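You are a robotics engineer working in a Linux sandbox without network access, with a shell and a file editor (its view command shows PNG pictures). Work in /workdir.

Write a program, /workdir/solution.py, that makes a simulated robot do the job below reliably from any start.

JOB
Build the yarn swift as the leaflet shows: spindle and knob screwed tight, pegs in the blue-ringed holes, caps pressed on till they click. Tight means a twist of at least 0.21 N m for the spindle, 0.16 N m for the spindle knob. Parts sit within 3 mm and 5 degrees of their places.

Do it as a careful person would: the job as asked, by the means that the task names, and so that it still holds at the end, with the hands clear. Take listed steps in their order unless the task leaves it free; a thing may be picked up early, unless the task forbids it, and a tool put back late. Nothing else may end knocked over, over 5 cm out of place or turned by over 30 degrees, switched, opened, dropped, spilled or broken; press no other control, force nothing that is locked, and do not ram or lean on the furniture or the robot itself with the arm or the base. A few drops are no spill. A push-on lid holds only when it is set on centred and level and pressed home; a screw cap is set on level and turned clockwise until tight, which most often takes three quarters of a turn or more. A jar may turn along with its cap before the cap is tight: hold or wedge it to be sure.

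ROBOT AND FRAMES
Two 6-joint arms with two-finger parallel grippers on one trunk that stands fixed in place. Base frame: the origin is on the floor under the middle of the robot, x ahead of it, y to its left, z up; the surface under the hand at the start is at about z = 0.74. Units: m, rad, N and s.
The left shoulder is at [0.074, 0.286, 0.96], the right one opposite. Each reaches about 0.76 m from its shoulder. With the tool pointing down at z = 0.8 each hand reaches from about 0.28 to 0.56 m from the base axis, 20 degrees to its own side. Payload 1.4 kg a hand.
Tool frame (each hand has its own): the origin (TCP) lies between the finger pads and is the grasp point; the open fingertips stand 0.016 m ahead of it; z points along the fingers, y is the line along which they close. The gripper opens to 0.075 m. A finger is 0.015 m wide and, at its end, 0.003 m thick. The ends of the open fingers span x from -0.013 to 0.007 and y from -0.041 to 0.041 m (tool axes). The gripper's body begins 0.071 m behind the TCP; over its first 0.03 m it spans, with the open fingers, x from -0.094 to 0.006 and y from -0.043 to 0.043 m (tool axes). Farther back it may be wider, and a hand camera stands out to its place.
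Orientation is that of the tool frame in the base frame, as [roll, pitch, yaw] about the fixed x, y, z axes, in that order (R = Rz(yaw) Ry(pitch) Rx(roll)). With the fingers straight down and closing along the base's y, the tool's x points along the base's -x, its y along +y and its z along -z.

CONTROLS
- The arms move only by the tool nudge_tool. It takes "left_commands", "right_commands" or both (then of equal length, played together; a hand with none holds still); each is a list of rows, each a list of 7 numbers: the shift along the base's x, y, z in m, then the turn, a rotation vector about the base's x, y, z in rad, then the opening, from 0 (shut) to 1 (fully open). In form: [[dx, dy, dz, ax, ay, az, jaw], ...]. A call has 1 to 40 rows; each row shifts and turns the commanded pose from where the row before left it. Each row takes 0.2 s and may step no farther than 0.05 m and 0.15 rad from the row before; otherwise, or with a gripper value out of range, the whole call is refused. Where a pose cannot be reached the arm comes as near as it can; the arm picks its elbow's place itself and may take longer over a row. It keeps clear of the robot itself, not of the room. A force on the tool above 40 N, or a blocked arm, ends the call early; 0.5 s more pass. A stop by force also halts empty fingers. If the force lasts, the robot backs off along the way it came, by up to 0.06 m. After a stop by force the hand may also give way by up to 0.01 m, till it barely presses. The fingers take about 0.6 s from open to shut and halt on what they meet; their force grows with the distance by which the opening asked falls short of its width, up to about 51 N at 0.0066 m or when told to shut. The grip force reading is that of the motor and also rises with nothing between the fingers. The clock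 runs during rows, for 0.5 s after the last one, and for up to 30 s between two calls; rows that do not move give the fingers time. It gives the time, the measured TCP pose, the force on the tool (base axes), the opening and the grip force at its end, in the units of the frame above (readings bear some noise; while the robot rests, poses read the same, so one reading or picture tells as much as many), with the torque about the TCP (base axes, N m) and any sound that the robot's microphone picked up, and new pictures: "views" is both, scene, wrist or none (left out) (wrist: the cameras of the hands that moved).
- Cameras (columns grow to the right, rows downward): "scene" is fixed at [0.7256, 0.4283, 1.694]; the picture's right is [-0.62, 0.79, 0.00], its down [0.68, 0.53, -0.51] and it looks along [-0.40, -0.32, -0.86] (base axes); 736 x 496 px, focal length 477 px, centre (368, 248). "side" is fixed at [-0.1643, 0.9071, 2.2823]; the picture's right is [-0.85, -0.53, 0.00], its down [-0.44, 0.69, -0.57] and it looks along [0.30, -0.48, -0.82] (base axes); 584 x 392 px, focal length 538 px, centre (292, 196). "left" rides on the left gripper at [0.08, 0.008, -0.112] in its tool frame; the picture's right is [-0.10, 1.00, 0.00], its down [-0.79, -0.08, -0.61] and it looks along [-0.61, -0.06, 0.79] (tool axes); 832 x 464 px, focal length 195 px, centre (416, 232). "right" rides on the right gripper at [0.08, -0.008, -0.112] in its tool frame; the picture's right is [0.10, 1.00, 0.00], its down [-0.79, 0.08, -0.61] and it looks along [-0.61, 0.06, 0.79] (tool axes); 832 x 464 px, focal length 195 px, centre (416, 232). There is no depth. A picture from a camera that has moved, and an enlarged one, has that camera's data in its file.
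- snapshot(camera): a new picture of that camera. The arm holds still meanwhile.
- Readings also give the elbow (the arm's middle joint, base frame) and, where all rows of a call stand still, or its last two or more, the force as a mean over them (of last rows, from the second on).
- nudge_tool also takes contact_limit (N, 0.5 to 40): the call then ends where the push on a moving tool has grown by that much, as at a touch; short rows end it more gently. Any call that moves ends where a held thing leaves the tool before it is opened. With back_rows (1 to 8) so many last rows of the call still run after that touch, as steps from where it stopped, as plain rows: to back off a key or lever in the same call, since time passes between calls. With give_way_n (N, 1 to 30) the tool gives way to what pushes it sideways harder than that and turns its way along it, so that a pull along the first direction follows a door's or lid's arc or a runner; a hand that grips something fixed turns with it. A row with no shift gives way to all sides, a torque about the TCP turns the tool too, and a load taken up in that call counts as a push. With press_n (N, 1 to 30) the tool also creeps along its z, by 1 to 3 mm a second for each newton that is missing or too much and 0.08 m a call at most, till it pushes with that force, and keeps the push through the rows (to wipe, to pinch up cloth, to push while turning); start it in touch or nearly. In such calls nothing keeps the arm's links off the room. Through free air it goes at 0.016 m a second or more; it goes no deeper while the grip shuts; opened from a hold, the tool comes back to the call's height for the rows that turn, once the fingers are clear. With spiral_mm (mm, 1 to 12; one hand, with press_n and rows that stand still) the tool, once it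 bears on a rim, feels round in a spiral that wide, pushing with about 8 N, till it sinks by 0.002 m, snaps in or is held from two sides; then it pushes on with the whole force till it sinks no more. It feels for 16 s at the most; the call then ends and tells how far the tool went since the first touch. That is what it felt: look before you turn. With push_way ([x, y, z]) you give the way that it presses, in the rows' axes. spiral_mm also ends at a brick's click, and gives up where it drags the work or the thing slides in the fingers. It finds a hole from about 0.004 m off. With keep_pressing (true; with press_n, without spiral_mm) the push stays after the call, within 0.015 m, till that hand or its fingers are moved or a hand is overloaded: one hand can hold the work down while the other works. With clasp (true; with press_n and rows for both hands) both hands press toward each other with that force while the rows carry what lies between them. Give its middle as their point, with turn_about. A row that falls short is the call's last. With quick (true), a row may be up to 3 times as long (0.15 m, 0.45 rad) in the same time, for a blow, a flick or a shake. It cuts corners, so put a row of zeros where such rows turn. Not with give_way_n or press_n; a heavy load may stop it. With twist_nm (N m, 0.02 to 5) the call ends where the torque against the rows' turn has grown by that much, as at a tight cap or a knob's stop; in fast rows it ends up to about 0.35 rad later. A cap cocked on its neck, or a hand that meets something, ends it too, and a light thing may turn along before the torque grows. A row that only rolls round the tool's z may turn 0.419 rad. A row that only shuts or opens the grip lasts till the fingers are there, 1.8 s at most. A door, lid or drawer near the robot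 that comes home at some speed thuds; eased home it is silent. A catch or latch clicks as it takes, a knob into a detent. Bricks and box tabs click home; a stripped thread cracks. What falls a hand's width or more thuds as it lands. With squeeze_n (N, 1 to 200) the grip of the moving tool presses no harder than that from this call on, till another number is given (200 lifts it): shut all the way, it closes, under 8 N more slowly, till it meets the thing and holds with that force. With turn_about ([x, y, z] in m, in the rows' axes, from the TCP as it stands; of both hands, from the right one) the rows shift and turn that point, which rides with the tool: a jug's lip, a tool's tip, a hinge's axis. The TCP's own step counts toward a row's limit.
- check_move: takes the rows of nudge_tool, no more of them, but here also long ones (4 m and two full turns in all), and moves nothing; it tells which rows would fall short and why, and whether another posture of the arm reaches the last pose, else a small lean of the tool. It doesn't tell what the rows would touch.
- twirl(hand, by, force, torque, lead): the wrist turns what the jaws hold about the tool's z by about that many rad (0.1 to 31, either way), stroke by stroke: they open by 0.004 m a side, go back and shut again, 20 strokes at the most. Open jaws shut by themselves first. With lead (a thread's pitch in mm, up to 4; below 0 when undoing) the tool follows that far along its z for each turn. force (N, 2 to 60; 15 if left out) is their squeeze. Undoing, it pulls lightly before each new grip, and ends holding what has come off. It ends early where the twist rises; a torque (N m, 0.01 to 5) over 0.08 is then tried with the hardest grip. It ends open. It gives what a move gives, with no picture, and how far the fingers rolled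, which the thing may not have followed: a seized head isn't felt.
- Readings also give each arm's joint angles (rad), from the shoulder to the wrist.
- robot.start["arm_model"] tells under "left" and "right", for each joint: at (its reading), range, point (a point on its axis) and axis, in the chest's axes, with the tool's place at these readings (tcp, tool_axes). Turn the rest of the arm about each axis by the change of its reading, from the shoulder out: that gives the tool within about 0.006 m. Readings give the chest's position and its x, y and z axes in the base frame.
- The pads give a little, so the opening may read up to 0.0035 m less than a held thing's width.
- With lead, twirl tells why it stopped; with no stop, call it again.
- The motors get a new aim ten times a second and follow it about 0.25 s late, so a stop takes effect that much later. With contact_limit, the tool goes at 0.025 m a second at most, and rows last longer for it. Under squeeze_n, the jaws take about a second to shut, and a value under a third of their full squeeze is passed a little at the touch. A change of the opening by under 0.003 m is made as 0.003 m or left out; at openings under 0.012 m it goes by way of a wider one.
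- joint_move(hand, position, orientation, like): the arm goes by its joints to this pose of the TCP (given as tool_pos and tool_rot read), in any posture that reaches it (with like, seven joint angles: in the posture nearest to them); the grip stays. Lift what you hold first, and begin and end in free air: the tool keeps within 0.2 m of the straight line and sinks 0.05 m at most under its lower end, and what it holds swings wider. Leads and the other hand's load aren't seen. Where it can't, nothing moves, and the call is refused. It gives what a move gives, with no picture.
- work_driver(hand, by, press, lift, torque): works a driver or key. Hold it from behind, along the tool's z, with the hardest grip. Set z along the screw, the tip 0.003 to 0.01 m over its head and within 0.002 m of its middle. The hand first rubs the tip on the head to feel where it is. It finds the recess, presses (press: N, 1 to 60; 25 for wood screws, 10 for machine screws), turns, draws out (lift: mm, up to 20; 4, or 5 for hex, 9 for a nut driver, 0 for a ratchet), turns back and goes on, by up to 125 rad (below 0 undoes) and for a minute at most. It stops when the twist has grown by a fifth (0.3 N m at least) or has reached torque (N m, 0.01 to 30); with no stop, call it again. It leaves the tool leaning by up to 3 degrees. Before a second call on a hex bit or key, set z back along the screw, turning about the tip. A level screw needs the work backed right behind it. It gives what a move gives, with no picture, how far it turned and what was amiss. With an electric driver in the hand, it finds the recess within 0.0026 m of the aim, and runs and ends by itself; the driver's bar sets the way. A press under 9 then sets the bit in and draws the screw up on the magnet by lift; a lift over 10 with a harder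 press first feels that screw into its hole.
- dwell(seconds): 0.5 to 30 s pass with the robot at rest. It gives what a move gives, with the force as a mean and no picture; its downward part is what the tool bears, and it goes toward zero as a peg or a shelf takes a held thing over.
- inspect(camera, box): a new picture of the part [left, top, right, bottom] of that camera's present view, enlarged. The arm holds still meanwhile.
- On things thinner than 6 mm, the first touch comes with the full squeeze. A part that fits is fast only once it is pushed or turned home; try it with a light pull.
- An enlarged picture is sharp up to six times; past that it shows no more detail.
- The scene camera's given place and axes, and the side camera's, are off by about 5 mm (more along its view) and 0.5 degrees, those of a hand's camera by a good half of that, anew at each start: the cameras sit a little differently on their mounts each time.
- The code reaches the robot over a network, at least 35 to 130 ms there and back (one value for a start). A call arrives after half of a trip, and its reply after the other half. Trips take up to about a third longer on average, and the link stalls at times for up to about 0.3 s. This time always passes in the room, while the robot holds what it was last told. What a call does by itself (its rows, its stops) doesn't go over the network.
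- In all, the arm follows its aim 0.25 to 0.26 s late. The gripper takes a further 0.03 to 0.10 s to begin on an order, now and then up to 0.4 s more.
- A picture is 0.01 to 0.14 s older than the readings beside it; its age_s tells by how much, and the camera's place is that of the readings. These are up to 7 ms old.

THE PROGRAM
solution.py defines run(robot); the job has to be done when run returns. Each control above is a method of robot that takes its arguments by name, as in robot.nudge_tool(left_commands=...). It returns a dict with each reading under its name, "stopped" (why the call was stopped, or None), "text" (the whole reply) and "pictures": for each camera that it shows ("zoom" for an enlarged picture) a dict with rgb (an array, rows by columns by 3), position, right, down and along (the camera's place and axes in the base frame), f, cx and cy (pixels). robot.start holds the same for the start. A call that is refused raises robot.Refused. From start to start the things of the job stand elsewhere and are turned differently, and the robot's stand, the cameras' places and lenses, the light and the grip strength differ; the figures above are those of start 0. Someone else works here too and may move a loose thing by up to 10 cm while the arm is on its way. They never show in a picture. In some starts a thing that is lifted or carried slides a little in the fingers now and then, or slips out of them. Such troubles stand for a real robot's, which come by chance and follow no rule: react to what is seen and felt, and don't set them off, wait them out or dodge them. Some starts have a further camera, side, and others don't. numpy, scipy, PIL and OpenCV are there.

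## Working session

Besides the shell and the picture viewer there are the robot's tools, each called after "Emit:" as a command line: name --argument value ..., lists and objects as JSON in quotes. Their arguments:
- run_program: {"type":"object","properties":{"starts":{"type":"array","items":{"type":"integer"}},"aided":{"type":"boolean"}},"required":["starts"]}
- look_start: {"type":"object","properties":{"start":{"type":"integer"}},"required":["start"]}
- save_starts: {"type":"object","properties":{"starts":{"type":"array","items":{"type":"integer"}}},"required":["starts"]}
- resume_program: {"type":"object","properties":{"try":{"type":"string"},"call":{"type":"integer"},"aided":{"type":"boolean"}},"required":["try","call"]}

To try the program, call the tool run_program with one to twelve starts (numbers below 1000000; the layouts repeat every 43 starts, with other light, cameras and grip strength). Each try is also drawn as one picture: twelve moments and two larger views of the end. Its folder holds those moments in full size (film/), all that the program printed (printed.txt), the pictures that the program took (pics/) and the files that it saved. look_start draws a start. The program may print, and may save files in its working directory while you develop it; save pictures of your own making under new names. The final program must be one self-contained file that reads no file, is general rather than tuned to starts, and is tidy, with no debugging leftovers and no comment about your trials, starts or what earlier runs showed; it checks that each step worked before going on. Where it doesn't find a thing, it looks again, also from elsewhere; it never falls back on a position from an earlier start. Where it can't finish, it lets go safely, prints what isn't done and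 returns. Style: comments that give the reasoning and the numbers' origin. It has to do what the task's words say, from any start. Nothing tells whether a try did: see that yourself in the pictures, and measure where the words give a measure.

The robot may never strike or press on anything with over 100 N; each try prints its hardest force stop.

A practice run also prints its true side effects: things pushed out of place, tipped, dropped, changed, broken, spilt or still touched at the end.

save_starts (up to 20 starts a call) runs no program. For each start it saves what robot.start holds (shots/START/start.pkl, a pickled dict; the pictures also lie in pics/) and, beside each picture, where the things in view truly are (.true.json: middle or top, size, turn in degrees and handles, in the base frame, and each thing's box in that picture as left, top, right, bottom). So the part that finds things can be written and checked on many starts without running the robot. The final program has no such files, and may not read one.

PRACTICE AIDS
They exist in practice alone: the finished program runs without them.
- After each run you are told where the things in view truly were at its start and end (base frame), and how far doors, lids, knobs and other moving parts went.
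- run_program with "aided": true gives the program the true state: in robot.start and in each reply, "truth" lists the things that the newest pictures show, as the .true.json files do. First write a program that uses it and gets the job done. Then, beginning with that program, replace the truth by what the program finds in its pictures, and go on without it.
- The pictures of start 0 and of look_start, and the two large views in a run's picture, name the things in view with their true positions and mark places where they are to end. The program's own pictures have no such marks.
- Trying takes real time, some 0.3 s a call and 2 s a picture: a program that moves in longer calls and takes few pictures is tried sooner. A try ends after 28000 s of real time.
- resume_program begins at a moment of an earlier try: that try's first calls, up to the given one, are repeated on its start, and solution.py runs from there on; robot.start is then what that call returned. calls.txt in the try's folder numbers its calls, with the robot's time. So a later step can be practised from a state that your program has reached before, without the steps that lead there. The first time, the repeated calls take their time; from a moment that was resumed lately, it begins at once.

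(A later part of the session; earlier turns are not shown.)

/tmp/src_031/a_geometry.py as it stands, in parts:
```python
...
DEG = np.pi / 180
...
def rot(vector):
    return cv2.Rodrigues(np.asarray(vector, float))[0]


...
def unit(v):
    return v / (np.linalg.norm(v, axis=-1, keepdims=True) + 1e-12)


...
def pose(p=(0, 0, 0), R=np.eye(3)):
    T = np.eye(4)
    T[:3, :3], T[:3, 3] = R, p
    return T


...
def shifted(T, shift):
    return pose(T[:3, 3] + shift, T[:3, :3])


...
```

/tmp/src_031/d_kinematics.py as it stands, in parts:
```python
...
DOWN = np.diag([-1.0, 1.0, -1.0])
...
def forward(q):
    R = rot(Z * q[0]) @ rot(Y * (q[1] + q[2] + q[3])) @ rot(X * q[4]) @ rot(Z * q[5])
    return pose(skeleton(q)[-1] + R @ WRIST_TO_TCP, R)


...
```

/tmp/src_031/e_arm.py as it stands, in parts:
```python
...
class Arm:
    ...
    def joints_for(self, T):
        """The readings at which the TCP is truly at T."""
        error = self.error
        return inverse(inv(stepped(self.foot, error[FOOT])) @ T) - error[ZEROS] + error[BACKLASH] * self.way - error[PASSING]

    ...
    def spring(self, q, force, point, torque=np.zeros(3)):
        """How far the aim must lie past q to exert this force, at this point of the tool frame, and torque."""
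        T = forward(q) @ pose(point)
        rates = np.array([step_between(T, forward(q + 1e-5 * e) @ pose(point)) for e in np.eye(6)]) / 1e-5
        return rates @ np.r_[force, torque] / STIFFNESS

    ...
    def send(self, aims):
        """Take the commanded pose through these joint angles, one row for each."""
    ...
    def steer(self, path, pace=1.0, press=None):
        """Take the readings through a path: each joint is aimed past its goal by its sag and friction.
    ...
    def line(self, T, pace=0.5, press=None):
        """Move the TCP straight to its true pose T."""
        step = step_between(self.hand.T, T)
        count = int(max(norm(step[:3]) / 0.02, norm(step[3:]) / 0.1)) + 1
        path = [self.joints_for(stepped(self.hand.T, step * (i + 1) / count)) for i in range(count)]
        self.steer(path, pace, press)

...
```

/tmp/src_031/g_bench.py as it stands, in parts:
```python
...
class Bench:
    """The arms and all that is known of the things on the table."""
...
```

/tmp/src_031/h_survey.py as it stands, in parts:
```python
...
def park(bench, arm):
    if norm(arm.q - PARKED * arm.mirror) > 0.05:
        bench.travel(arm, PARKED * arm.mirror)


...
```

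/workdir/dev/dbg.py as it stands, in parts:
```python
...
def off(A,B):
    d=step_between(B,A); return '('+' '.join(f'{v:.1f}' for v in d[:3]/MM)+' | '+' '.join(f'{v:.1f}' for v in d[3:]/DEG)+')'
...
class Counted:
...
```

```bash
cd /workdir; cat dev/main.py dev/dbg.py; for s in 2 19; do echo == $s; grep -n -i "press\|blocked\|anew\|LOST\|SEATED\|CROSS\|seek" runs/032_start$s/printed.txt | tail -n 45 | cut -c1-420; done
```

```text
RESUME=('027','hover560')
def go(b,k):
    if not b.things: survey(b,k)
    build(b,k,b.steps)
    finish(b,b.steps); print('ALL DONE cross',yaw_of(k.pale_arm.local)/DEG)
def rewind(b,robot):
    a=b.right; peg=a.held; a.held=None; peg.attach(None); k=b.kit
    free=max((k.rack.T@pose(h) for h in RACK_HOLES),key=lambda T:min(norm(p.p-T[:3,3]) for p in k.pegs))
    peg.put(free); b.robot.n=547
    for a in b.arms: a.take_in(robot.start); a.aim=a.q.copy(); a.opening=a.width
def run(robot):
    if robot.start['clock']>1: b=resumed(robot,*RESUME); rewind(b,robot)
    else: b=Bench(Counted(robot)); b.kit=Kit(); b.steps=leaflet(b.kit)
    guarded(b,go)

# ---- development helpers
import os,pickle,time,glob,json
from PIL import Image
np.set_printoptions(precision=2,suppress=True,linewidth=170)
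def off(A,B):
    d=step_between(B,A); return '('+' '.join(f'{v:.1f}' for v in d[:3]/MM)+' | '+' '.join(f'{v:.1f}' for v in d[3:]/DEG)+')'
def draw(picture,fitted,bodies,reach=1.5):
    im=picture.rgb.clip(0,255).astype(np.uint8)
    for b in fitted:
        e=Edges(picture,b,bodies)
        if not len(e.local): continue
        e.search(reach*MM); _,miss,_=e.misses()
        ok=(np.abs(miss)<0.5*MM+0.8/e.scale)&(e.weight>0.1)
        for p,o,c in zip(picture.project(apply(b.T,e.local)),ok,e.unsure):
            cv2.circle(im,tuple(np.round((p-0.5)*16).astype(int)),18,((0,0,255) if c else (255,0,255)) if o else (255,0,0),-1,cv2.LINE_AA,4)
    return im
SHOTS=[0]
def shot(pictures,fitted,bodies,tag):
    SHOTS[0]+=1; ims=[draw(p,fitted,bodies) for p in pictures]; H=max(i.shape[0] for i in ims)
    Image.fromarray(np.hstack([np.pad(i,((0,H-i.shape[0]),(0,0),(0,0))) for i in ims])).save(f's{SHOTS[0]:03d}_{tag}.jpg',quality=80)
    print(f'[{SHOTS[0]}]',end=' ')
_SHAPES={k:v for k,v in list(globals().items()) if isinstance(v,Shape)}
_CLASSES={k:v for k,v in list(globals().items()) if isinstance(v,type) and k in('Body','Arm','Bench','Kit','Goal','Solid','Shape','Step')}
_FUNCS={k:globals()[k] for k in('lay_foot','fit_part','screw_on','press_on')}
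def save_state(b,name):
    class P(pickle.Pickler):
        def persistent_id(s,o):
            if isinstance(o,Shape):
                for k,v in _SHAPES.items():
                    if v is o: return k
                return 'none'
            if isinstance(o,type) and o.__name__ in _CLASSES: return o.__name__
            if callable(o) and getattr(o,'__name__','') in _FUNCS: return o.__name__
            if o is b.robot and o is not None: return 'robot'
            if isinstance(o,Picture) or (isinstance(o,dict) and 'rgb' in o): return 'none'
    with open(name+'.pkl','wb') as f: P(f).dump(b)
def load_state(robot,path):
    class U(pickle.Unpickler):
        def persistent_load(s,k): return robot if k=='robot' else None if k=='none' else {**_SHAPES,**_CLASSES,**_FUNCS}[k]
    b=U(open(path,'rb')).load()
    for a in b.arms: a.hand.shape=hand_shape(round(a.width/MM))
    n=int(path.split('_start')[1].split('/')[0]); d=sorted(glob.glob(f'/workdir/runs/*_start{n}/pics/000_scene.json'))[0][:-10]
    b.frames={c:Picture({**json.load(open(d+c+'.json')),'rgb':np.array(Image.open(d+c+'.png').convert('RGB'))},b.cameras[c],[]) for c in('scene','left','right')}
    return b
class Counted:
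    def __init__(s,r): s.r=r; s.n=0; s.limit=10**6; s.start=r.start; s.Refused=r.Refused
    def __getattr__(s,k):
        f=getattr(s.r,k)
        def g(**kw):
            s.n+=1
            if s.n>s.limit: raise SystemError('call budget')
            r=f(**kw)
            extra=[l for l in r['text'].split('\n')[1:] if not l.startswith(('left_','right_','chest ','clock','stops so far')) and 'joints allow' not in l and l.strip()] if k not in('snapshot','inspect') else []
            if r.get('stopped') or extra: print('   !',k,s.n,r.get('stopped'),'|'.join(extra)[:400])
            return r
        return g
import traceback
def here(): return int(os.path.basename(os.getcwd()).split('start')[1])
def resumed(robot,run,name):
    b=load_state(Counted(robot),f'/workdir/runs/{run}_start{here()}/{name}.pkl')
    b.robot.n=getattr(b,'ncalls',0); return b
def mark(b,name):
    b.ncalls=b.robot.n
    if name.startswith('step') and name.endswith('_0'): b.robot.limit=b.robot.n+(450 if name[4:-2] in('2','6') else 260)
    if name=='take': return save_state(b,f'take{b.ncalls}')
    save_state(b,name+(f'_{b.ncalls}' if os.path.exists(name+'.pkl') else '')); print(f'== {name} call {b.robot.n} t {max(a.reply["clock"] for a in b.arms):.0f} cpu {time.process_time():.0f}')
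def guarded(b,f):
    try: f(b,b.kit)
    except Exception as e:
        tb=traceback.extract_tb(e.__traceback__); print('CRASH',repr(e),' < '.join(f'{t.name}:{t.lineno}' for t in tb[::-1][:6])); mark(b,'crash')
== 2
24: <s 0.92 [13] SEATED? dark foot (-0.4 0.3 -0.5 | -0.2 0.4 -0.1)
88: <s 0.86 [65] SEATED? bush (-0.2 0.5 0.1 | -0.4 -0.1 -0.0)
99: <s 0.85 [72] SEATED? pale arm (-0.5 0.4 -0.1 | -0.3 0.0 0.4)
111: <r 0.91 [80] SEATED? dark arm (0.1 -0.1 0.1 | 0.4 0.1 -0.3)
149: <s 0.77 [100] SEATED? peg (-0.0 -0.4 -0.3 | 0.3 -0.4 -0.0)
160: <s 0.83 [107] SEATED? peg (-0.1 0.2 -0.1 | 0.3 -0.3 -0.0)
171: <s 0.85 [114] SEATED? peg (-0.1 0.3 0.5 | 0.4 -0.5 0.0)
186: <s 0.83 [124] SEATED? peg (-0.2 -0.1 1.9 | 0.1 -0.7 -0.0)
197:press 8 (0.9 0.1 -1.0 | 0.0 -0.4 0.1)    ! nudge_tool 811 stopped in row 6 (right hand): the arm was blocked; the commanded pose is now the measured one stopped in row 6 (right hand): the arm was blocked; the commanded pose is now the measured one
198:Starting the step anew: the right arm met something: stopped in row 6 (right hand): the arm was blocked; the commanded pose is now the measured one
216:press 8 (1.7 0.4 -0.0 | 0.1 -0.3 -0.3) press 12 (-0.1 -0.9 -1.6 | -0.2 -0.0 -0.1)    ! nudge_tool 860 stopped in row 5 (right hand): the arm was blocked; the commanded pose is now the measured one stopped in row 5 (right hand): the arm was blocked; the commanded pose is now the measured one
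217:Starting the step anew: the right arm met something: stopped in row 5 (right hand): the arm was blocked; the commanded pose is now the measured one
231:press 8 (5.5 0.5 3.6 | 0.1 -1.4 -0.4) press 12 (5.8 0.5 0.9 | -0.1 -1.4 -0.1)    ! nudge_tool 906 None heard: snap
232:press 15 (2.4 -1.5 0.1 | -0.5 -0.6 -0.3)  <s 0.86 [156] SEATED? cap (-0.0 0.1 0.3 | -0.3 0.2 0.0)
248:press 8 (0.7 1.3 -1.2 | 0.1 0.0 0.1) press 12 (0.1 -0.7 -2.2 | -0.1 -0.1 -0.0) press 15 (-0.7 -1.1 -4.2 | -0.4 0.2 -0.0) press 18 (-2.1 -3.0 -4.3 | -0.7 0.4 0.1)    ! nudge_tool 971 None heard: snap
249:press 21 (-0.9 -2.8 -7.3 | -0.9 0.3 -0.1) [169] pale arm 0.60/133 dark arm 0.11/133 peg 0.14/45  <s 0.79 [170] SEATED? cap (-0.1 0.2 0.2 | -0.1 0.1 0.0)
264:press 8 (-1.3 -2.1 -0.1 | -0.6 0.3 -0.1) press 12 (-0.8 -2.8 -1.8 | -0.8 0.1 -0.3) press 15 (-0.8 -3.8 -2.7 | -1.1 0.4 -0.5)    ! nudge_tool 1031 None heard: snap
265:press 18 (-3.3 -4.2 -3.9 | -1.1 0.7 -0.3)  <s 0.89 [181] SEATED? cap (0.2 0.2 0.1 | -0.3 0.5 0.0)
290:press 8 (0.3 -0.3 0.7 | -0.2 0.0 -0.4) press 12 (-0.8 -1.3 -0.0 | -0.3 0.2 0.0)    ! nudge_tool 1144 None heard: snap
291:press 15 (-0.8 -1.8 -1.6 | -0.5 0.1 -0.1)  <s 0.80 [202] SEATED? cap (0.4 -0.0 -0.1 | 0.0 0.1 0.0)
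293:dark arm 0.64/228 peg 0.60/35 peg 0.56/33 <s 0.91 [203] CROSS 7.5
295:[204] pale arm 0.23/217 dark arm 0.14/229 peg 0.03/35 peg 0.06/34 peg 0.10/21 peg 0.30/43 [205] dark arm 0.64/229 peg 0.64/38 peg 0.48/35 <s 0.91 [206] CROSS 5.2
297:[207] pale arm 0.37/215 dark arm 0.40/231 peg 0.40/34 peg 0.53/35 peg 0.21/22 peg 0.33/58 [208] dark arm 0.58/232 peg 0.62/37 peg 0.47/36 <s 0.91 [209] CROSS 4.8
299:[210] pale arm 0.40/213 dark arm 0.48/228 peg 0.42/33 peg 0.60/37 peg 0.18/22 peg 0.35/59 [211] dark arm 0.62/227 peg 0.61/38 peg 0.52/35 <s 0.90 [212] CROSS 4.7
301:[213] pale arm 0.39/216 dark arm 0.48/230 peg 0.46/34 peg 0.53/38 peg 0.18/22 peg 0.28/46 [214] dark arm 0.53/230 peg 0.53/38 peg 0.54/36 <s 0.90 [215] CROSS 4.6
303:[216] pale arm 0.37/213 dark arm 0.43/227 peg 0.45/33 peg 0.58/36 peg 0.21/22 peg 0.36/62 dark arm 0.59/230 peg 0.64/38 peg 0.56/36 <s 0.90 [217] CROSS 4.5
305:[218] pale arm 0.38/215 dark arm 0.43/229 peg 0.47/35 peg 0.45/37 peg 0.15/21 peg 0.34/63 [219] dark arm 0.60/231 peg 0.62/38 peg 0.52/35 <s 0.90 [220] CROSS 4.6
307:[221] pale arm 0.39/214 dark arm 0.48/228 peg 0.43/33 peg 0.60/39 peg 0.15/21 peg 0.34/56 [222] dark arm 0.62/230 peg 0.60/39 peg 0.52/36 <s 0.90 [223] CROSS 4.4
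309:[224] pale arm 0.45/215 dark arm 0.56/230 peg 0.45/33 peg 0.65/38 peg 0.13/21 peg 0.32/59 [225] dark arm 0.60/231 peg 0.57/37 peg 0.52/34 <s 0.91 [226] CROSS 4.2
311:[227] pale arm 0.43/216 dark arm 0.52/229 peg 0.49/34 peg 0.58/36 peg 0.18/21 peg 0.33/58 [228] dark arm 0.63/229 peg 0.65/38 peg 0.48/36 <s 0.90 [229] CROSS 4.1
313:[230] pale arm 0.44/217 dark arm 0.53/227 peg 0.65/33 peg 0.53/36 peg 0.22/22 peg 0.32/56 [231] dark arm 0.62/232 peg 0.58/37 peg 0.53/36 <s 0.90 [232] CROSS 4.1
315:[233] pale arm 0.44/217 dark arm 0.51/237 peg 0.46/34 peg 0.62/38 peg 0.34/22 peg 0.33/59 [234] dark arm 0.67/237 peg 0.58/38 peg 0.53/36 peg 0.68/26 <s 0.91 [235] CROSS 4.2
317:[236] pale arm 0.42/215 dark arm 0.52/232 peg 0.65/34 peg 0.62/38 peg 0.31/22 peg 0.32/52 [237] dark arm 0.64/238 peg 0.60/39 peg 0.52/36 peg 0.65/26 <s 0.90 [238] CROSS 4.0
319:[239] pale arm 0.42/215 dark arm 0.53/231 peg 0.62/33 peg 0.51/39 peg 0.18/22 peg 0.32/59 [240] dark arm 0.64/230 peg 0.65/37 peg 0.55/36 <s 0.89 [241] CROSS 4.1
321:[242] pale arm 0.55/213 dark arm 0.37/222 peg 0.26/128  <s 0.85 [243] CROSS 3.7
== 19
29: <s 0.90 [17] SEATED? dark foot (0.1 -0.3 -0.2 | -0.3 0.3 0.0)
76: <l 0.72 [43] SEATED? bush (-0.5 -0.4 0.2 | 0.2 -0.4 -0.0)
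88: <r 0.87 [60] SEATED? pale arm (0.0 0.4 0.4 | 0.1 0.2 0.0)
99:[71] pale arm 0.70/297 dark arm 0.50/324 [72] pale arm 0.70/297 dark arm 0.50/324 <r 0.90 [73] SEATED? dark arm (0.2 -0.1 -0.0 | 0.0 0.2 0.8)
137:[93] dark arm 0.30/60  <s 0.81 [94] SEATED? peg (-0.3 0.4 -0.5 | 0.3 0.1 -0.0)
149: <l 0.76 [101] SEATED? peg (-0.0 -0.5 0.4 | 0.4 -0.0 0.0)
160: <s 0.75 [109] SEATED? peg (0.3 -0.7 -0.0 | 0.1 0.0 0.0)
171: <s 0.81 [116] SEATED? peg (-0.5 0.2 0.5 | 0.6 -0.0 -0.0)
182:press 8 (2.0 0.2 0.1 | 0.2 -0.6 0.0) press 12 (-0.5 -1.0 -2.4 | -0.1 0.4 -0.2)    ! nudge_tool 776 stopped in row 4 (right hand): the arm was blocked; the commanded pose is now the measured one stopped in row 4 (right hand): the arm was blocked; the commanded pose is now the measured one
183:Starting the step anew: the right arm met something: stopped in row 4 (right hand): the arm was blocked; the commanded pose is now the measured one
198:press 8 (5.1 2.2 4.3 | 0.7 -1.3 -0.1) press 12 (5.6 2.4 1.3 | 0.5 -1.1 -0.0)    ! nudge_tool 825 None heard: snap
199:press 15 (2.2 1.9 0.3 | 0.6 -0.6 0.1) [132] pale arm 0.16/62 peg 0.25/60 cap 0.23/224 [133] peg 0.26/70 cap 0.09/228 <l 0.39 [134] LOST cap
201:seek cap
206:Starting the step anew: the cap wasn't found
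208:seek cap
213:Starting the step anew: the cap wasn't found
215:seek cap
220:Starting the step anew: the cap wasn't found
222:seek cap
227:Starting the step anew: the cap wasn't found
229:seek cap
232:CRASH SystemError('call budget') g:2209 < picture:1034 < tour:1227 < other_views:1238 < seek:1585 < build:2125
```

```bash
cd /workdir; ls runs/032_start2 | grep -v jpg | head -50; sed -n 806,815p runs/032_start2/calls.txt | cut -c1-600; sed -n 186,232p runs/032_start2/printed.txt | cut -c1-400
```

```text
calls.txt
crash.pkl
film
film.png
hover1049.pkl
hover129.pkl
hover136.pkl
hover162.pkl
hover331.pkl
hover371.pkl
hover409.pkl
hover452.pkl
hover57.pkl
hover634.pkl
hover675.pkl
hover711.pkl
hover746.pkl
hover793.pkl
hover833.pkl
hover840.pkl
hover882.pkl
hover925.pkl
hover990.pkl
pics
printed.txt
solution.py
step0_0.pkl
step10_0.pkl
step11_0.pkl
step11_1.pkl
step11_2.pkl
step11_3.pkl
step12_0.pkl
step13_0.pkl
step14_0.pkl
step15_0.pkl
step15_1.pkl
step15_10.pkl
step15_11.pkl
step15_12.pkl
step15_13.pkl
step15_14.pkl
step15_15.pkl
step15_2.pkl
step15_3.pkl
step15_4.pkl
step15_5.pkl
step15_6.pkl
step15_7.pkl
step15_8.pkl
806 1255.4 s nudge_tool
807 1255.5 s snapshot
808 1255.6 s inspect
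809 1256.2 s inspect
810 1260.5 s nudge_tool
811 1262.8 s nudge_tool
812 1264.2 s nudge_tool
813 1272.9 s nudge_tool
814 1273.0 s snapshot
815 1273.1 s inspect
 <s 0.83 [124] SEATED? peg (-0.2 -0.1 1.9 | 0.1 -0.7 -0.0)
== step11_0 call 780 t 1224 cpu 253
plan cap 5.5 stops 0 [('r', 14, 45, 1.6), ('r', 14, 45, 0.9)]
examine cap 0.94 (-2.2 -1.2 -0.7 | -0.1 -0.1 -0.1) tilt 0
[125] examine cap 0.91 (-0.5 0.2 0.0 | -0.0 0.0 0.1) tilt 0
[126] at grip (-1.5 -1.4 -0.9 | -0.2 0.2 -0.2) width 28.8
[127] cap 0.96/101 in hand (0.1 -0.3 1.9 | 0.5 0.0 0.0) plan cap 0.9 stops 0 [('r', 0, 46, 0.9)]
== hover793 call 793 t 1243 cpu 255
cap 0.96/57 <s 0.71 (-1.7 -1.5 0.9)> [128] in hand (0.3 0.0 -1.6 | 1.3 0.1 0.1) miss (-3.7 -1.6 5.8 | -1.3 1.7 -0.0)
cap 0.94/33 <s 0.71 (-1.0 -1.5 0.3)> [129] in hand (-0.2 -0.1 0.3 | 0.3 -0.0 -0.2) miss (-0.8 -0.6 -2.4 | -0.5 0.3 -0.0)
9:(-0.7 0.6 8.3) 6:(0.5 -0.6 4.1) 3:(0.4 -0.6 3.9) 2:(-1.6 -2.0 -6.4) cap 0.98/66 <s 0.77 (-0.1 -0.5 0.2)> [130] in hand (-0.2 -0.0 1.3 | -1.1 -0.1 -0.2) LEFT [-0.75 -0.46  0.2 ]
press 8 (0.9 0.1 -1.0 | 0.0 -0.4 0.1)    ! nudge_tool 811 stopped in row 6 (right hand): the arm was blocked; the commanded pose is now the measured one stopped in row 6 (right hand): the arm was blocked; the commanded pose is now the measured one
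Starting the step anew: the right arm met something: stopped in row 6 (right hand): the arm was blocked; the commanded pose is now the measured one
== step11_1 call 811 t 1263 cpu 262
AMISS (-6.8 -5.7 -9.8 | -1.5 2.1 0.0)
AMISS (-4.5 -4.0 -2.3 | -0.0 1.0 -0.2)
[131] cap 0.82/170 in hand (0.2 -0.0 0.7 | -0.3 -0.0 0.0) set down (-2.8 1.7 -0.9 | 0.3 0.5 0.1)
plan cap 6.5 stops 0 [('r', 14, 45, 2.3), ('r', 14, 45, 1.1)]
examine cap 0.96 (1.3 -1.5 -0.5 | 0.0 -0.0 0.3) tilt 0
[132] examine cap 0.82 (0.5 -0.5 -0.2 | -0.0 -0.0 0.2) tilt 0
[133] at grip (1.1 2.4 0.0 | 0.1 0.0 0.2) width 28.6
[134] cap 0.82/119 in hand (0.1 1.1 0.4 | 0.3 0.0 0.1) plan cap 1.1 stops 0 [('r', 0, 46, 1.1)]
== hover833 call 833 t 1298 cpu 267
[135] cap 0.72/120 pale arm 0.00/0 dark arm 0.15/85 peg 0.24/140 cap 0.72/120 <s 0.66 (-2.7 -0.6 0.6)> [136] in hand (0.2 0.2 -1.3 | 0.6 0.1 0.0) miss (-36.3 82.6 9.7 | -0.1 -0.4 -0.0)
== step11_2 call 836 t 1298 cpu 273
[137] cap 0.68/112 [138] cap 0.75/108 in hand (-0.1 -0.6 3.5 | -0.3 -0.0 -0.1) plan cap 1.0 stops 0 [('r', 0, 46, 1.0)]
== hover840 call 840 t 1309 cpu 275
[139] cap 0.67/180 [140] cap 0.70/178 <s 0.73 (-3.9 -1.1 1.4)> [141] in hand (0.3 0.6 -4.3 | 0.4 0.1 0.2) miss (-2.5 -2.9 10.3 | 0.3 1.0 -0.0)
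[142] cap 0.70/186 cap 0.73/183 <s 0.74 (-2.2 -0.3 0.6)> [143] in hand (0.2 -0.0 0.1 | -0.5 -0.0 0.1) miss (0.0 -0.1 -2.3 | -0.2 -0.3 0.0)
9:(-1.6 0.1 6.8) 6:(-1.4 -0.6 -0.2) 3:(-0.1 -0.1 0.7) 2:(-2.9 -2.1 -3.9) [144] cap 0.68/186 [145] cap 0.67/181 <s 0.71 (-3.5 -1.1 0.9)> [146] in hand (0.0 0.4 -0.1 | -1.7 -0.1 -0.2) LEFT [-0.62 -0.11  0.35]
press 8 (1.7 0.4 -0.0 | 0.1 -0.3 -0.3) press 12 (-0.1 -0.9 -1.6 | -0.2 -0.0 -0.1)    ! nudge_tool 860 stopped in row 5 (right hand): the arm was blocked; the commanded pose is now the measured one stopped in row 5 (right hand): the arm was blocked; the commanded pose is now the measured one
Starting the step anew: the right arm met something: stopped in row 5 (right hand): the arm was blocked; the commanded pose is now the measured one
== step11_3 call 860 t 1334 cpu 285
AMISS (-8.0 -5.3 -11.7 | -1.6 2.8 0.3)
[147] cap 0.87/186 in hand (0.1 -0.2 1.1 | 0.2 0.0 0.0) set down (-3.3 1.6 -0.5 | 0.5 0.5 0.1)
plan cap 6.4 stops 0 [('r', 14, 45, 2.3), ('r', 14, 46, 1.0)]
examine cap 0.96 (3.1 -2.5 -0.9 | 0.0 0.0 0.1) tilt 0
[148] examine cap 0.94 (1.9 -0.4 -0.1 | -0.0 0.0 0.0) tilt 0
[149] at grip (-1.4 0.7 -0.6 | 0.0 0.0 0.2) width 28.7
[150] cap 0.84/113 in hand (0.4 -0.4 -0.9 | 0.3 0.0 0.1) plan cap 1.1 stops 0 [('r', 0, 46, 1.1)]
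== hover882 call 882 t 1370 cpu 290
[151] cap 0.67/12 pale arm 0.14/130 dark arm 0.27/152 peg 0.45/149 peg 0.29/28 cap 1.00/4 <s 0.79 (-2.4 -6.9 1.3)> [152] in hand (0.4 0.4 -3.5 | 1.7 0.2 0.3) miss (-5.9 17.1 8.2 | -1.5 0.1 -0.0)
cap 0.74/34 <s 0.83 (-0.9 -2.2 0.3)> [153] in hand (0.5 -0.3 -0.1 | 0.5 0.0 0.0) miss (-0.9 -1.9 -0.4 | -0.2 0.3 0.0)
cap 0.77/31 <s 0.83 (-0.8 -2.0 0.4)> [154] in hand (0.4 0.1 0.1 | -0.1 -0.0 -0.0) miss (0.6 -1.1 0.1 | 0.1 -0.1 -0.0)
9:(-0.1 -1.3 8.5) 6:(-0.0 -1.2 6.8) 3:(-0.3 -1.2 2.0) 2:(-2.2 -3.7 -2.9) cap 0.88/90 <s 0.81 (-0.6 -1.8 0.4)> [155] in hand (0.4 -0.1 0.4 | -0.2 -0.0 0.0) LEFT [-0.43 -0.21  0.24]
press 8 (5.5 0.5 3.6 | 0.1 -1.4 -0.4) press 12 (5.8 0.5 0.9 | -0.1 -1.4 -0.1)    ! nudge_tool 906 None heard: snap
press 15 (2.4 -1.5 0.1 | -0.5 -0.6 -0.3)  <s 0.86 [156] SEATED? cap (-0.0 0.1 0.3 | -0.3 0.2 0.0)
```

```bash
cd /workdir; for s in 3 7 12 17; do echo == $s; grep -n -i "press\|blocked\|anew\|LOST\|CROSS\|CRASH" runs/032_start$s/printed.txt | sed 's/stopped in row \([0-9]*\) (right hand): the arm was blocked; the commanded pose is now the measured one/BLOCK\1/g' | tail -n 22 | cut -c1-330; done
```

```text
== 3
30:LOST spindle
194:press 8 (0.4 1.4 -2.2 | 0.2 -0.2 0.2) press 12 (-1.5 -0.9 -3.3 | -0.4 0.4 0.2)    ! nudge_tool 798 BLOCK4 BLOCK4
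195:Starting the step anew: the right arm met something: BLOCK4
203:Starting the step anew: the right arm met something: stopped in row 2 (right hand): the force on the tool passed its limit at 40 N (the readings are from after the stop); the commanded pose is now the measured one
217:press 8 (2.1 3.0 2.5 | 1.1 -0.6 -0.0) press 12 (1.4 2.9 0.3 | 0.6 -0.2 0.1)    ! nudge_tool 851 BLOCK3 BLOCK3
218:Starting the step anew: the right arm met something: BLOCK3
232:press 8 (5.4 4.1 4.2 | 1.1 -1.4 -0.3) press 12 (3.8 4.8 1.6 | 1.3 -1.1 0.2)    ! nudge_tool 896 BLOCK4 BLOCK4
233:Starting the step anew: the right arm met something: BLOCK4
249:press 8 (3.2 3.4 3.1 | 0.9 -1.0 -0.1) press 12 (1.9 2.9 0.1 | 0.5 -0.4 0.1)    ! nudge_tool 940 BLOCK4 heard: snap|BLOCK4
250:Starting the step anew: the right arm met something: BLOCK4
255:Starting the step anew: the right arm met something: stopped in row 6 (right hand): the force on the tool passed its limit at 40 N (the readings are from after the stop); the commanded pose is now the measured one
265:[139] LOST cap
292:CRASH SystemError('call budget') g:2209 < picture:1036 < zoom:1055 < look:1116 < look_in_hand:1610 < fetch:1700
293:== crash call 1028 t 1566 cpu 322
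== 7
189:press 8 (0.0 1.6 -1.2 | 0.1 -0.0 0.3) press 12 (-2.5 -1.4 -3.2 | -0.3 0.5 0.0)    ! nudge_tool 787 BLOCK6 BLOCK6
190:Starting the step anew: the right arm met something: BLOCK6
204:press 8 (1.2 3.2 1.2 | 0.6 -0.1 0.3) press 12 (-1.1 1.5 -0.5 | 0.3 0.4 0.5)    ! nudge_tool 831 BLOCK6 BLOCK6
205:Starting the step anew: the right arm met something: BLOCK6
240:[157] LOST cap
255:press 8 (1.6 0.9 -1.9 | 0.1 -0.1 -0.2) press 12 (-0.9 -1.0 -4.1 | -0.2 0.1 0.0)    ! nudge_tool 980 BLOCK6 BLOCK6
256:Starting the step anew: the right arm met something: BLOCK6
269:CRASH SystemError('call budget') g:2209 < picture:1036 < zoom:1055 < look:1116 < look_in_hand:1610 < look_at_joint:1759
270:== crash call 1016 t 1621 cpu 339
== 12
183:press 8 (-0.1 0.8 -2.2 | 0.1 -0.0 -0.1) press 12 (-2.1 -1.2 -3.4 | -0.4 0.5 0.2)    ! nudge_tool 763 BLOCK4 BLOCK4
184:Starting the step anew: the right arm met something: BLOCK4
201:press 8 (1.0 1.7 -2.3 | 0.2 -0.2 0.3) press 12 (-1.7 -0.6 -3.5 | -0.2 0.5 0.2) press 15 (-2.5 -0.8 -4.6 | -0.2 0.8 -0.1)    ! nudge_tool 812 BLOCK4 BLOCK4
202:Starting the step anew: the right arm met something: BLOCK4
208:[117] LOST cap
229:press 8 (2.1 0.7 1.7 | 0.2 -0.5 -0.1) press 12 (1.5 0.7 -1.3 | 0.3 -0.3 0.0) press 15 (-1.8 -1.8 -1.5 | -0.2 0.2 -0.1)    ! nudge_tool 883 BLOCK6 heard: snap|BLOCK6
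230:Starting the step anew: the right arm met something: BLOCK6
244:press 8 (-1.4 0.6 -1.3 | 0.1 0.1 0.1)    ! nudge_tool 925 BLOCK7 BLOCK7
245:Starting the step anew: the right arm met something: BLOCK7
258:[139] LOST cap
269:[144] cap 0.88/152 pale arm 0.15/149 peg 0.25/110 [145] cap 0.89/152 pale arm 0.58/131 peg 0.13/107 <s 0.77 (-1.3 -0.9 0.8)> [146] in hand (0.2 -0.6 0.3 | 2.6 0.1 -0.0) LOST peg
274:CRASH SystemError('call budget') g:2209 < picture:1034 < tour:1227 < other_views:1238 < seek:1585 < build:2125
275:== crash call 988 t 1574 cpu 341
== 17
182:press 8 (1.7 1.2 -0.2 | 0.1 -0.3 0.1) press 12 (-2.0 -2.0 -2.1 | -0.4 0.5 -0.0)    ! nudge_tool 765 BLOCK6 BLOCK6
183:Starting the step anew: the right arm met something: BLOCK6
205:press 8 (2.8 0.3 0.9 | 0.2 -0.8 -0.3) press 12 (1.4 0.0 -0.8 | 0.0 -0.4 -0.1)    ! nudge_tool 852 BLOCK4 heard: snap|BLOCK4
206:Starting the step anew: the right arm met something: BLOCK4
210:[166] cap 0.14/22 [167] cap 0.14/22 in hand (-0.4 -0.4 0.3 | 3.9 0.3 0.5)    ! nudge_tool 857 BLOCK6 BLOCK6
211:Starting the step anew: the right arm met something: BLOCK6
220:Starting the step anew: the cap wasn't found
227:CRASH SystemError('call budget') g:2209 < picture:1034 < tour:1227 < other_views:1238 < seek:1585 < build:2125
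228:== crash call 978 t 1664 cpu 403
```

```bash
cd /workdir; cat dev/build.sh; cp -r src /tmp/src_032; cp dev/main.py /tmp/main_032.py; python3 - <<'E'
import json
d=json.load(open('shots/0/pics/000_scene.true.json'))
for t in (d if isinstance(d,list) else d.get('things',d)):
    print({k:v for k,v in t.items() if k in('name','middle','top','size')})
E
```

```text
#!/bin/sh
# dev/build.sh [final]: concatenates src into solution.py; the development build keeps the #dbg lines and ends with dev/main.py
cd /workdir
if [ "$1" = final ]; then cat src/[a-z]_*.py | grep -v '#dbg$' > solution.py
else (cat src/[a-y]_*.py; cat dev/dbg.py; cat dev/main.py) > solution.py; fi
{'name': 'pale swift foot', 'size': [0.28, 0.04, 0.038]}
{'name': 'dark swift foot', 'size': [0.28, 0.04, 0.024]}
{'name': 'nylon bush', 'size': [0.044, 0.044, 0.012]}
{'name': 'pale swift arm', 'size': [0.4, 0.036, 0.02]}
{'name': 'dark swift arm', 'size': [0.4, 0.036, 0.02]}
{'name': 'skein peg', 'size': [0.016, 0.016, 0.117]}
{'name': 'skein peg', 'size': [0.016, 0.016, 0.117]}
{'name': 'skein peg', 'size': [0.016, 0.016, 0.117]}
{'name': 'skein peg', 'size': [0.016, 0.016, 0.117]}
{'name': 'spindle', 'size': [0.032, 0.032, 0.063]}
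{'name': 'spindle knob', 'size': [0.036, 0.036, 0.022]}
{'name': 'peg cap', 'size': [0.03, 0.03, 0.02]}
{'name': 'peg cap', 'size': [0.03, 0.03, 0.02]}
{'name': 'peg cap', 'size': [0.03, 0.03, 0.02]}
{'name': 'peg cap', 'size': [0.03, 0.03, 0.02]}
{'name': 'peg rack', 'size': [0.2, 0.28, 0.024]}
```

View /workdir/start0/pics/000_scene.png

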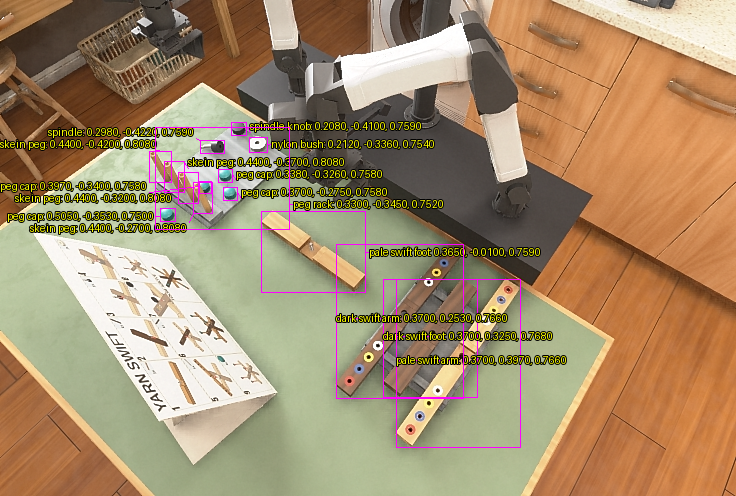

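```bash
cd /workdir; cat > dev/main.py <<'E'
def run(robot):
    b=Bench(Counted(robot)); a=b.right
    for arm in b.arms: park(b,arm)
    p=np.array([0.55,-0.03,0.0]); d=unit((p-a.foot[:3,3])*[1,1,0]); h=np.arctan2(d[1],d[0])
    R=rot(Z*h)@rot(Y*-45*DEG)@DOWN
    print(R[:,2])
    a.opening=0.0
    top=pose(p+Z*0.82,R); a.steer([a.joints_for(top)]*3)
    z=0.80
    while z>0.70:
        z-=0.005; a.line(pose(p+Z*z,R),0.15,press=1)
        if a.hand.p[2]>z+0.006: break
    T=a.hand.T; print('touch',T[:3,3]); q=a.joints_for(T)
    def state(tag): print(tag,'lag',off(forward(a.aim),forward(a.q)),'moved',off(a.hand.T,T),'F',a.reply['right_force'],'t',a.reply['clock'],flush=True)
    def reset():
        a.line(shifted(T,Z*0.02),0.5); a.line(shifted(T,Z*0.02),0.5); a.line(T,0.15,press=1)
    for name,presses,pace in (('a',range(4,31,2),1.0),('b',range(6,31,3),1.0),('c',range(6,31,3),0.15),('d',(8,16,24,30),1.0),('e',(22,),1.0),('f',range(4,31,1),1.0)):
        try:
            for f in presses:
                a.steer([q],pace,press=f); state(f'{name} {f}')
            a.send([a.aim]*8); state(name+' hold')
        except Trouble as t:
            state(f'{name} {f} STOP')
        reset()
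    a.line(top)
E
sh dev/build.sh
```

```text
(no output)
```

Emit:
run_program --starts '[0]'

```text
start 0: the program ran to its end; ended at 83 s after 69 calls; force stops 0; side effects: none; picture: runs/033_start0/film.png
truly, at the start (base frame, m): pale swift foot middle [0.365, -0.01, 0.759], turned -90.0 degrees; dark swift foot middle [0.37, 0.325, 0.768], turned 0.0 degrees; nylon bush middle [0.212, -0.336, 0.754], turned 84.0 degrees; pale swift arm middle [0.37, 0.397, 0.766], turned 0.0 degrees; dark swift arm middle [0.37, 0.253, 0.766], turned 0.0 degrees; skein peg middle [0.44, -0.27, 0.808], turned -90.0 degrees; skein peg middle [0.44, -0.32, 0.808], turned -90.0 degrees; skein peg middle [0.44, -0.37, 0.808], turned -90.0 degrees; skein peg middle [0.44, -0.42, 0.808], turned -90.0 degrees; spindle middle [0.298, -0.422, 0.759], turned -65.0 degrees; spindle knob middle [0.208, -0.41, 0.759], turned -136.0 degrees; peg cap middle [0.37, -0.275, 0.758], turned -90.0 degrees; peg cap middle [0.397, -0.34, 0.758], turned 114.0 degrees; peg cap middle [0.505, -0.353, 0.75], turned -41.0 degrees; peg cap middle [0.338, -0.326, 0.758], turned -131.0 degrees; peg rack middle [0.33, -0.345, 0.752], turned -90.0 degrees
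truly, at the end (base frame, m): pale swift foot middle [0.365, -0.01, 0.759], turned -90.0 degrees; dark swift foot middle [0.37, 0.325, 0.768], turned 0.0 degrees; nylon bush middle [0.212, -0.336, 0.754], turned 84.0 degrees; pale swift arm middle [0.37, 0.397, 0.766], turned 0.0 degrees; dark swift arm middle [0.37, 0.253, 0.766], turned 0.0 degrees; skein peg middle [0.44, -0.27, 0.808], turned -90.0 degrees; skein peg middle [0.44, -0.32, 0.808], turned -90.0 degrees; skein peg middle [0.44, -0.37, 0.808], turned -90.0 degrees; skein peg middle [0.44, -0.42, 0.808], turned -90.0 degrees; spindle middle [0.298, -0.422, 0.759], turned -65.0 degrees; spindle knob middle [0.208, -0.41, 0.759], turned -136.0 degrees; peg cap middle [0.37, -0.275, 0.758], turned -90.0 degrees; peg cap middle [0.397, -0.34, 0.758], turned 114.0 degrees; peg cap middle [0.505, -0.353, 0.75], turned -41.0 degrees; peg cap middle [0.338, -0.326, 0.758], turned -131.0 degrees; yarn swift leaflet middle [0.711, -0.074, 0.873], turned -99.0 degrees
2.4 0.1)
   ! nudge_tool 46 stopped in row 5 (right hand): the arm was blocked (hand on something outside); the commanded pose is now the measured one stopped in row 5 (right hand): the arm was blocked (hand on something outside); the commanded pose is now the measured one
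e 22 STOP lag (0.0 0.0 0.0 | 0.0 0.0 0.0) moved (-5.1 -4.5 0.5 | -1.0 1.5 -0.0) F [-3.9, -1.8, 5.5] t 60.7
AMISS (-6.8 -3.1 -12.2 | -1.2 2.0 0.1)
f 4 lag (-13.7 -7.5 -30.6 | -1.8 3.5 -0.3) moved (-7.5 -3.0 -0.2 | -1.0 1.5 0.1) F [-7.8, -5.0, 9.4] t 65.1
f 5 lag (-19.3 -9.9 -36.6 | -2.2 4.8 -0.1) moved (-6.6 -5.0 -0.3 | -0.9 1.7 -0.1) F [-4.6, -1.0, 9.7] t 65.8
f 6 lag (-25.5 -11.3 -42.5 | -3.1 5.8 -0.1) moved (-6.8 -4.9 -0.4 | -1.0 1.7 -0.0) F [-2.4, -1.7, 9.8] t 66.7
f 7 lag (-30.7 -14.7 -48.0 | -3.8 7.0 -0.1) moved (-7.2 -4.5 -0.7 | -1.0 1.7 -0.0) F [-2.6, -1.1, 12.7] t 67.4
f 8 lag (-35.6 -18.2 -53.1 | -4.1 8.1 -0.1) moved (-8.3 -3.4 -1.2 | -1.2 1.9 0.1) F [-4.4, -2.9, 13.7] t 68.2
f 9 lag (-41.0 -21.6 -58.3 | -4.5 9.4 -0.2) moved (-7.3 -5.5 -1.5 | -1.2 2.0 -0.1) F [-5.7, -1.8, 14.3] t 68.9
f 10 lag (-47.6 -23.0 -63.5 | -5.3 10.6 0.2) moved (-8.0 -4.4 -1.6 | -1.2 2.0 -0.0) F [-3.4, -2.7, 15.5] t 69.7
f 11 lag (-53.0 -26.7 -68.4 | -5.9 11.7 0.1) moved (-8.0 -4.9 -1.9 | -1.2 2.1 0.0) F [-4.3, -3.0, 15.3] t 70.4
f 12 lag (-58.9 -28.5 -72.9 | -6.6 12.8 0.1) moved (-8.2 -5.9 -2.5 | -1.2 2.2 -0.0) F [-6.4, -3.1, 16.3] t 71.2
f 13 lag (-64.2 -32.9 -77.8 | -7.5 14.0 -0.1) moved (-8.3 -5.7 -2.5 | -1.3 2.0 -0.1) F [-2.8, -0.8, 18.1] t 71.9
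f 14 lag (-70.6 -35.1 -82.1 | -7.8 15.2 0.1) moved (-8.7 -5.5 -2.9 | -1.4 2.3 -0.0) F [-3.3, -2.9, 19.0] t 72.7
f 15 lag (-75.7 -38.2 -86.1 | -8.2 16.1 0.1) moved (-9.7 -5.7 -3.5 | -1.6 2.6 -0.0) F [-6.1, -2.8, 19.9] t 73.4
f 16 lag (-82.3 -41.9 -90.4 | -9.0 17.6 -0.0) moved (-9.3 -6.6 -4.0 | -1.5 2.4 -0.0) F [-4.2, -2.2, 21.6] t 74.2
f 17 lag (-87.4 -44.9 -94.0 | -9.4 18.4 0.0) moved (-10.3 -5.9 -4.3 | -1.7 2.7 0.0) F [-6.8, -3.7, 23.5] t 74.9
f 18 lag (-93.6 -49.2 -98.1 | -10.1 19.7 -0.1) moved (-10.5 -6.4 -4.7 | -1.8 2.7 -0.1) F [-5.9, -2.6, 23.1] t 75.9
   ! nudge_tool 65 stopped in row 1 (right hand): the arm was blocked (hand on something outside); the commanded pose is now the measured one stopped in row 1 (right hand): the arm was blocked (hand on something outside); the commanded pose is now the measured one
f 19 STOP lag (0.0 0.0 0.0 | 0.0 0.0 0.0) moved (-4.7 -3.9 1.4 | -0.8 1.2 -0.2) F [0.3, -0.3, 0.3] t 77.1
AMISS (-8.2 -3.3 -9.2 | -1.2 2.0 0.2)
```

```bash
cd /workdir; cut -c1-200 runs/033_start0/printed.txt | head -60
```

```text
[ 0.62  0.34 -0.71]
touch [ 0.55 -0.03  0.75]
a 4 lag (-20.2 -11.4 -30.8 | -2.4 5.0 -0.1) moved (-0.5 -0.0 0.0 | -0.1 0.2 -0.1) F [-1.2, -0.6, 7.4] t 22.3
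a 6 lag (-34.2 -19.0 -44.9 | -4.2 7.9 0.2) moved (-0.8 -1.0 -0.9 | -0.1 0.2 0.1) F [-1.5, 0.3, 10.4] t 23.0
a 8 lag (-41.7 -22.9 -53.1 | -5.4 9.6 -0.2) moved (-1.3 -0.3 -1.2 | -0.2 0.3 -0.0) F [-0.3, -0.4, 10.8] t 23.8
a 10 lag (-52.6 -28.6 -59.4 | -6.3 11.7 0.1) moved (-1.4 -1.6 -1.6 | -0.3 0.5 -0.2) F [0.8, 1.0, 8.9] t 24.5
a 12 lag (-64.2 -34.7 -69.4 | -7.5 14.2 0.3) moved (-3.3 -0.7 -2.5 | -0.4 0.6 0.1) F [0.4, -0.2, 12.6] t 25.3
   ! nudge_tool 20 stopped in row 1 (right hand): the arm was blocked (hand on something outside); the commanded pose is now the measured one stopped in row 1 (right hand): the arm was blocked (hand o
a 14 STOP lag (0.0 0.0 0.0 | 0.0 0.0 0.0) moved (3.2 1.7 3.2 | 0.6 -1.0 -0.1) F [-0.1, -0.3, 0.3] t 26.5
AMISS (-7.2 -4.8 -8.7 | -1.0 1.9 0.2)
b 6 lag (-28.0 -13.4 -42.3 | -3.0 6.7 -0.1) moved (-3.8 -3.6 -0.6 | -0.8 1.1 0.0) F [-4.6, -2.3, 10.2] t 31.1
b 9 lag (-45.1 -21.1 -58.3 | -4.9 10.2 0.0) moved (-4.8 -3.1 -1.5 | -0.8 1.2 0.1) F [-1.7, -0.9, 12.0] t 31.9
b 12 lag (-62.0 -30.5 -73.2 | -6.8 13.6 -0.0) moved (-5.4 -3.4 -2.2 | -1.0 1.4 0.1) F [-3.7, -2.4, 15.8] t 32.6
b 15 lag (-79.5 -41.3 -86.6 | -8.6 17.0 -0.1) moved (-7.2 -3.3 -3.8 | -1.3 1.8 0.2) F [-4.8, -2.8, 19.3] t 33.4
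   ! nudge_tool 28 stopped in row 1 (right hand): the arm was blocked (hand on something outside); the commanded pose is now the measured one stopped in row 1 (right hand): the arm was blocked (hand o
b 18 STOP lag (0.0 0.0 0.0 | 0.0 0.0 0.0) moved (-1.4 -2.0 1.9 | -0.3 0.3 -0.1) F [-0.1, -0.1, 1.2] t 34.6
AMISS (-8.0 -3.1 -9.5 | -1.1 2.0 0.1)
c 6 lag (-27.6 -14.6 -42.1 | -3.3 6.3 -0.2) moved (-4.0 -2.8 -0.8 | -0.8 1.2 -0.2) F [-6.0, -3.9, 9.8] t 40.5
c 9 lag (-48.3 -24.1 -60.6 | -5.5 10.8 0.3) moved (-4.5 -3.9 -1.9 | -0.6 1.1 -0.3) F [-4.5, -3.3, 11.3] t 42.2
c 12 lag (-61.7 -31.2 -73.1 | -7.3 13.8 0.5) moved (-5.5 -3.1 -2.3 | -0.8 1.1 0.1) F [-3.2, -1.7, 16.3] t 43.6
c 15 lag (-78.0 -40.7 -85.8 | -8.6 16.8 -0.1) moved (-6.9 -4.1 -3.8 | -1.2 1.9 0.0) F [-3.7, -1.9, 17.3] t 45.1
   ! nudge_tool 36 stopped in row 5 (right hand): the arm was blocked (hand on something outside); the commanded pose is now the measured one stopped in row 5 (right hand): the arm was blocked (hand o
c 18 STOP lag (0.0 0.0 0.0 | 0.0 0.0 0.0) moved (-1.3 -2.0 1.7 | -0.1 -0.1 -0.2) F [-0.5, 0.0, 0.6] t 47.2
AMISS (-7.1 -4.8 -9.6 | -1.2 2.0 0.0)
d 8 lag (-37.1 -20.5 -53.0 | -4.9 8.4 0.1) moved (-6.2 -2.2 -1.3 | -0.9 1.3 0.2) F [-6.8, -3.5, 11.7] t 52.2
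d 16 lag (-82.4 -45.3 -90.1 | -9.1 17.8 -0.3) moved (-7.6 -4.7 -3.9 | -1.3 2.1 0.0) F [-3.9, -1.8, 21.2] t 53.3
   ! nudge_tool 42 stopped in row 2 (right hand): the arm was blocked (hand on something outside); the commanded pose is now the measured one stopped in row 2 (right hand): the arm was blocked (hand o
d 24 STOP lag (0.0 0.0 0.0 | 0.0 0.0 0.0) moved (-4.9 -3.2 0.4 | -0.3 0.3 -0.1) F [-3.6, -1.9, 2.6] t 54.8
AMISS (-8.3 -3.6 -15.6 | -1.3 2.4 0.1)
   ! nudge_tool 46 stopped in row 5 (right hand): the arm was blocked (hand on something outside); the commanded pose is now the measured one stopped in row 5 (right hand): the arm was blocked (hand o
e 22 STOP lag (0.0 0.0 0.0 | 0.0 0.0 0.0) moved (-5.1 -4.5 0.5 | -1.0 1.5 -0.0) F [-3.9, -1.8, 5.5] t 60.7
AMISS (-6.8 -3.1 -12.2 | -1.2 2.0 0.1)
f 4 lag (-13.7 -7.5 -30.6 | -1.8 3.5 -0.3) moved (-7.5 -3.0 -0.2 | -1.0 1.5 0.1) F [-7.8, -5.0, 9.4] t 65.1
f 5 lag (-19.3 -9.9 -36.6 | -2.2 4.8 -0.1) moved (-6.6 -5.0 -0.3 | -0.9 1.7 -0.1) F [-4.6, -1.0, 9.7] t 65.8
f 6 lag (-25.5 -11.3 -42.5 | -3.1 5.8 -0.1) moved (-6.8 -4.9 -0.4 | -1.0 1.7 -0.0) F [-2.4, -1.7, 9.8] t 66.7
f 7 lag (-30.7 -14.7 -48.0 | -3.8 7.0 -0.1) moved (-7.2 -4.5 -0.7 | -1.0 1.7 -0.0) F [-2.6, -1.1, 12.7] t 67.4
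f 8 lag (-35.6 -18.2 -53.1 | -4.1 8.1 -0.1) moved (-8.3 -3.4 -1.2 | -1.2 1.9 0.1) F [-4.4, -2.9, 13.7] t 68.2
f 9 lag (-41.0 -21.6 -58.3 | -4.5 9.4 -0.2) moved (-7.3 -5.5 -1.5 | -1.2 2.0 -0.1) F [-5.7, -1.8, 14.3] t 68.9
f 10 lag (-47.6 -23.0 -63.5 | -5.3 10.6 0.2) moved (-8.0 -4.4 -1.6 | -1.2 2.0 -0.0) F [-3.4, -2.7, 15.5] t 69.7
f 11 lag (-53.0 -26.7 -68.4 | -5.9 11.7 0.1) moved (-8.0 -4.9 -1.9 | -1.2 2.1 0.0) F [-4.3, -3.0, 15.3] t 70.4
f 12 lag (-58.9 -28.5 -72.9 | -6.6 12.8 0.1) moved (-8.2 -5.9 -2.5 | -1.2 2.2 -0.0) F [-6.4, -3.1, 16.3] t 71.2
f 13 lag (-64.2 -32.9 -77.8 | -7.5 14.0 -0.1) moved (-8.3 -5.7 -2.5 | -1.3 2.0 -0.1) F [-2.8, -0.8, 18.1] t 71.9
f 14 lag (-70.6 -35.1 -82.1 | -7.8 15.2 0.1) moved (-8.7 -5.5 -2.9 | -1.4 2.3 -0.0) F [-3.3, -2.9, 19.0] t 72.7
f 15 lag (-75.7 -38.2 -86.1 | -8.2 16.1 0.1) moved (-9.7 -5.7 -3.5 | -1.6 2.6 -0.0) F [-6.1, -2.8, 19.9] t 73.4
f 16 lag (-82.3 -41.9 -90.4 | -9.0 17.6 -0.0) moved (-9.3 -6.6 -4.0 | -1.5 2.4 -0.0) F [-4.2, -2.2, 21.6] t 74.2
f 17 lag (-87.4 -44.9 -94.0 | -9.4 18.4 0.0) moved (-10.3 -5.9 -4.3 | -1.7 2.7 0.0) F [-6.8, -3.7, 23.5] t 74.9
f 18 lag (-93.6 -49.2 -98.1 | -10.1 19.7 -0.1) moved (-10.5 -6.4 -4.7 | -1.8 2.7 -0.1) F [-5.9, -2.6, 23.1] t 75.9
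   ! nudge_tool 65 stopped in row 1 (right hand): the arm was blocked (hand on something outside); the commanded pose is now the measured one stopped in row 1 (right hand): the arm was blocked (hand o
f 19 STOP lag (0.0 0.0 0.0 | 0.0 0.0 0.0) moved (-4.7 -3.9 1.4 | -0.8 1.2 -0.2) F [0.3, -0.3, 0.3] t 77.1
AMISS (-8.2 -3.3 -9.2 | -1.2 2.0 0.2)
```

```bash
cd /workdir; python3 - <<'E'
s=open('dev/main.py').read()
i=s.index("    for name,presses"); 
s=s[:i]+'''    for f in (12,16,20,24,28,24,20):
        try:
            a.steer([q],0.3,press=4); low=a.aim
            high=low+a.spring(q,-Z*(f-4),np.zeros(3))
            a.run([high,high,high,high,low],0.4); state(f'peak {f}')
        except Trouble as t:
            state(f'{f} STOP'); reset()
    reset()
    a.line(top)
'''
open('dev/main.py','w').write(s)
E
sh dev/build.sh
```

```text
(no output)
```

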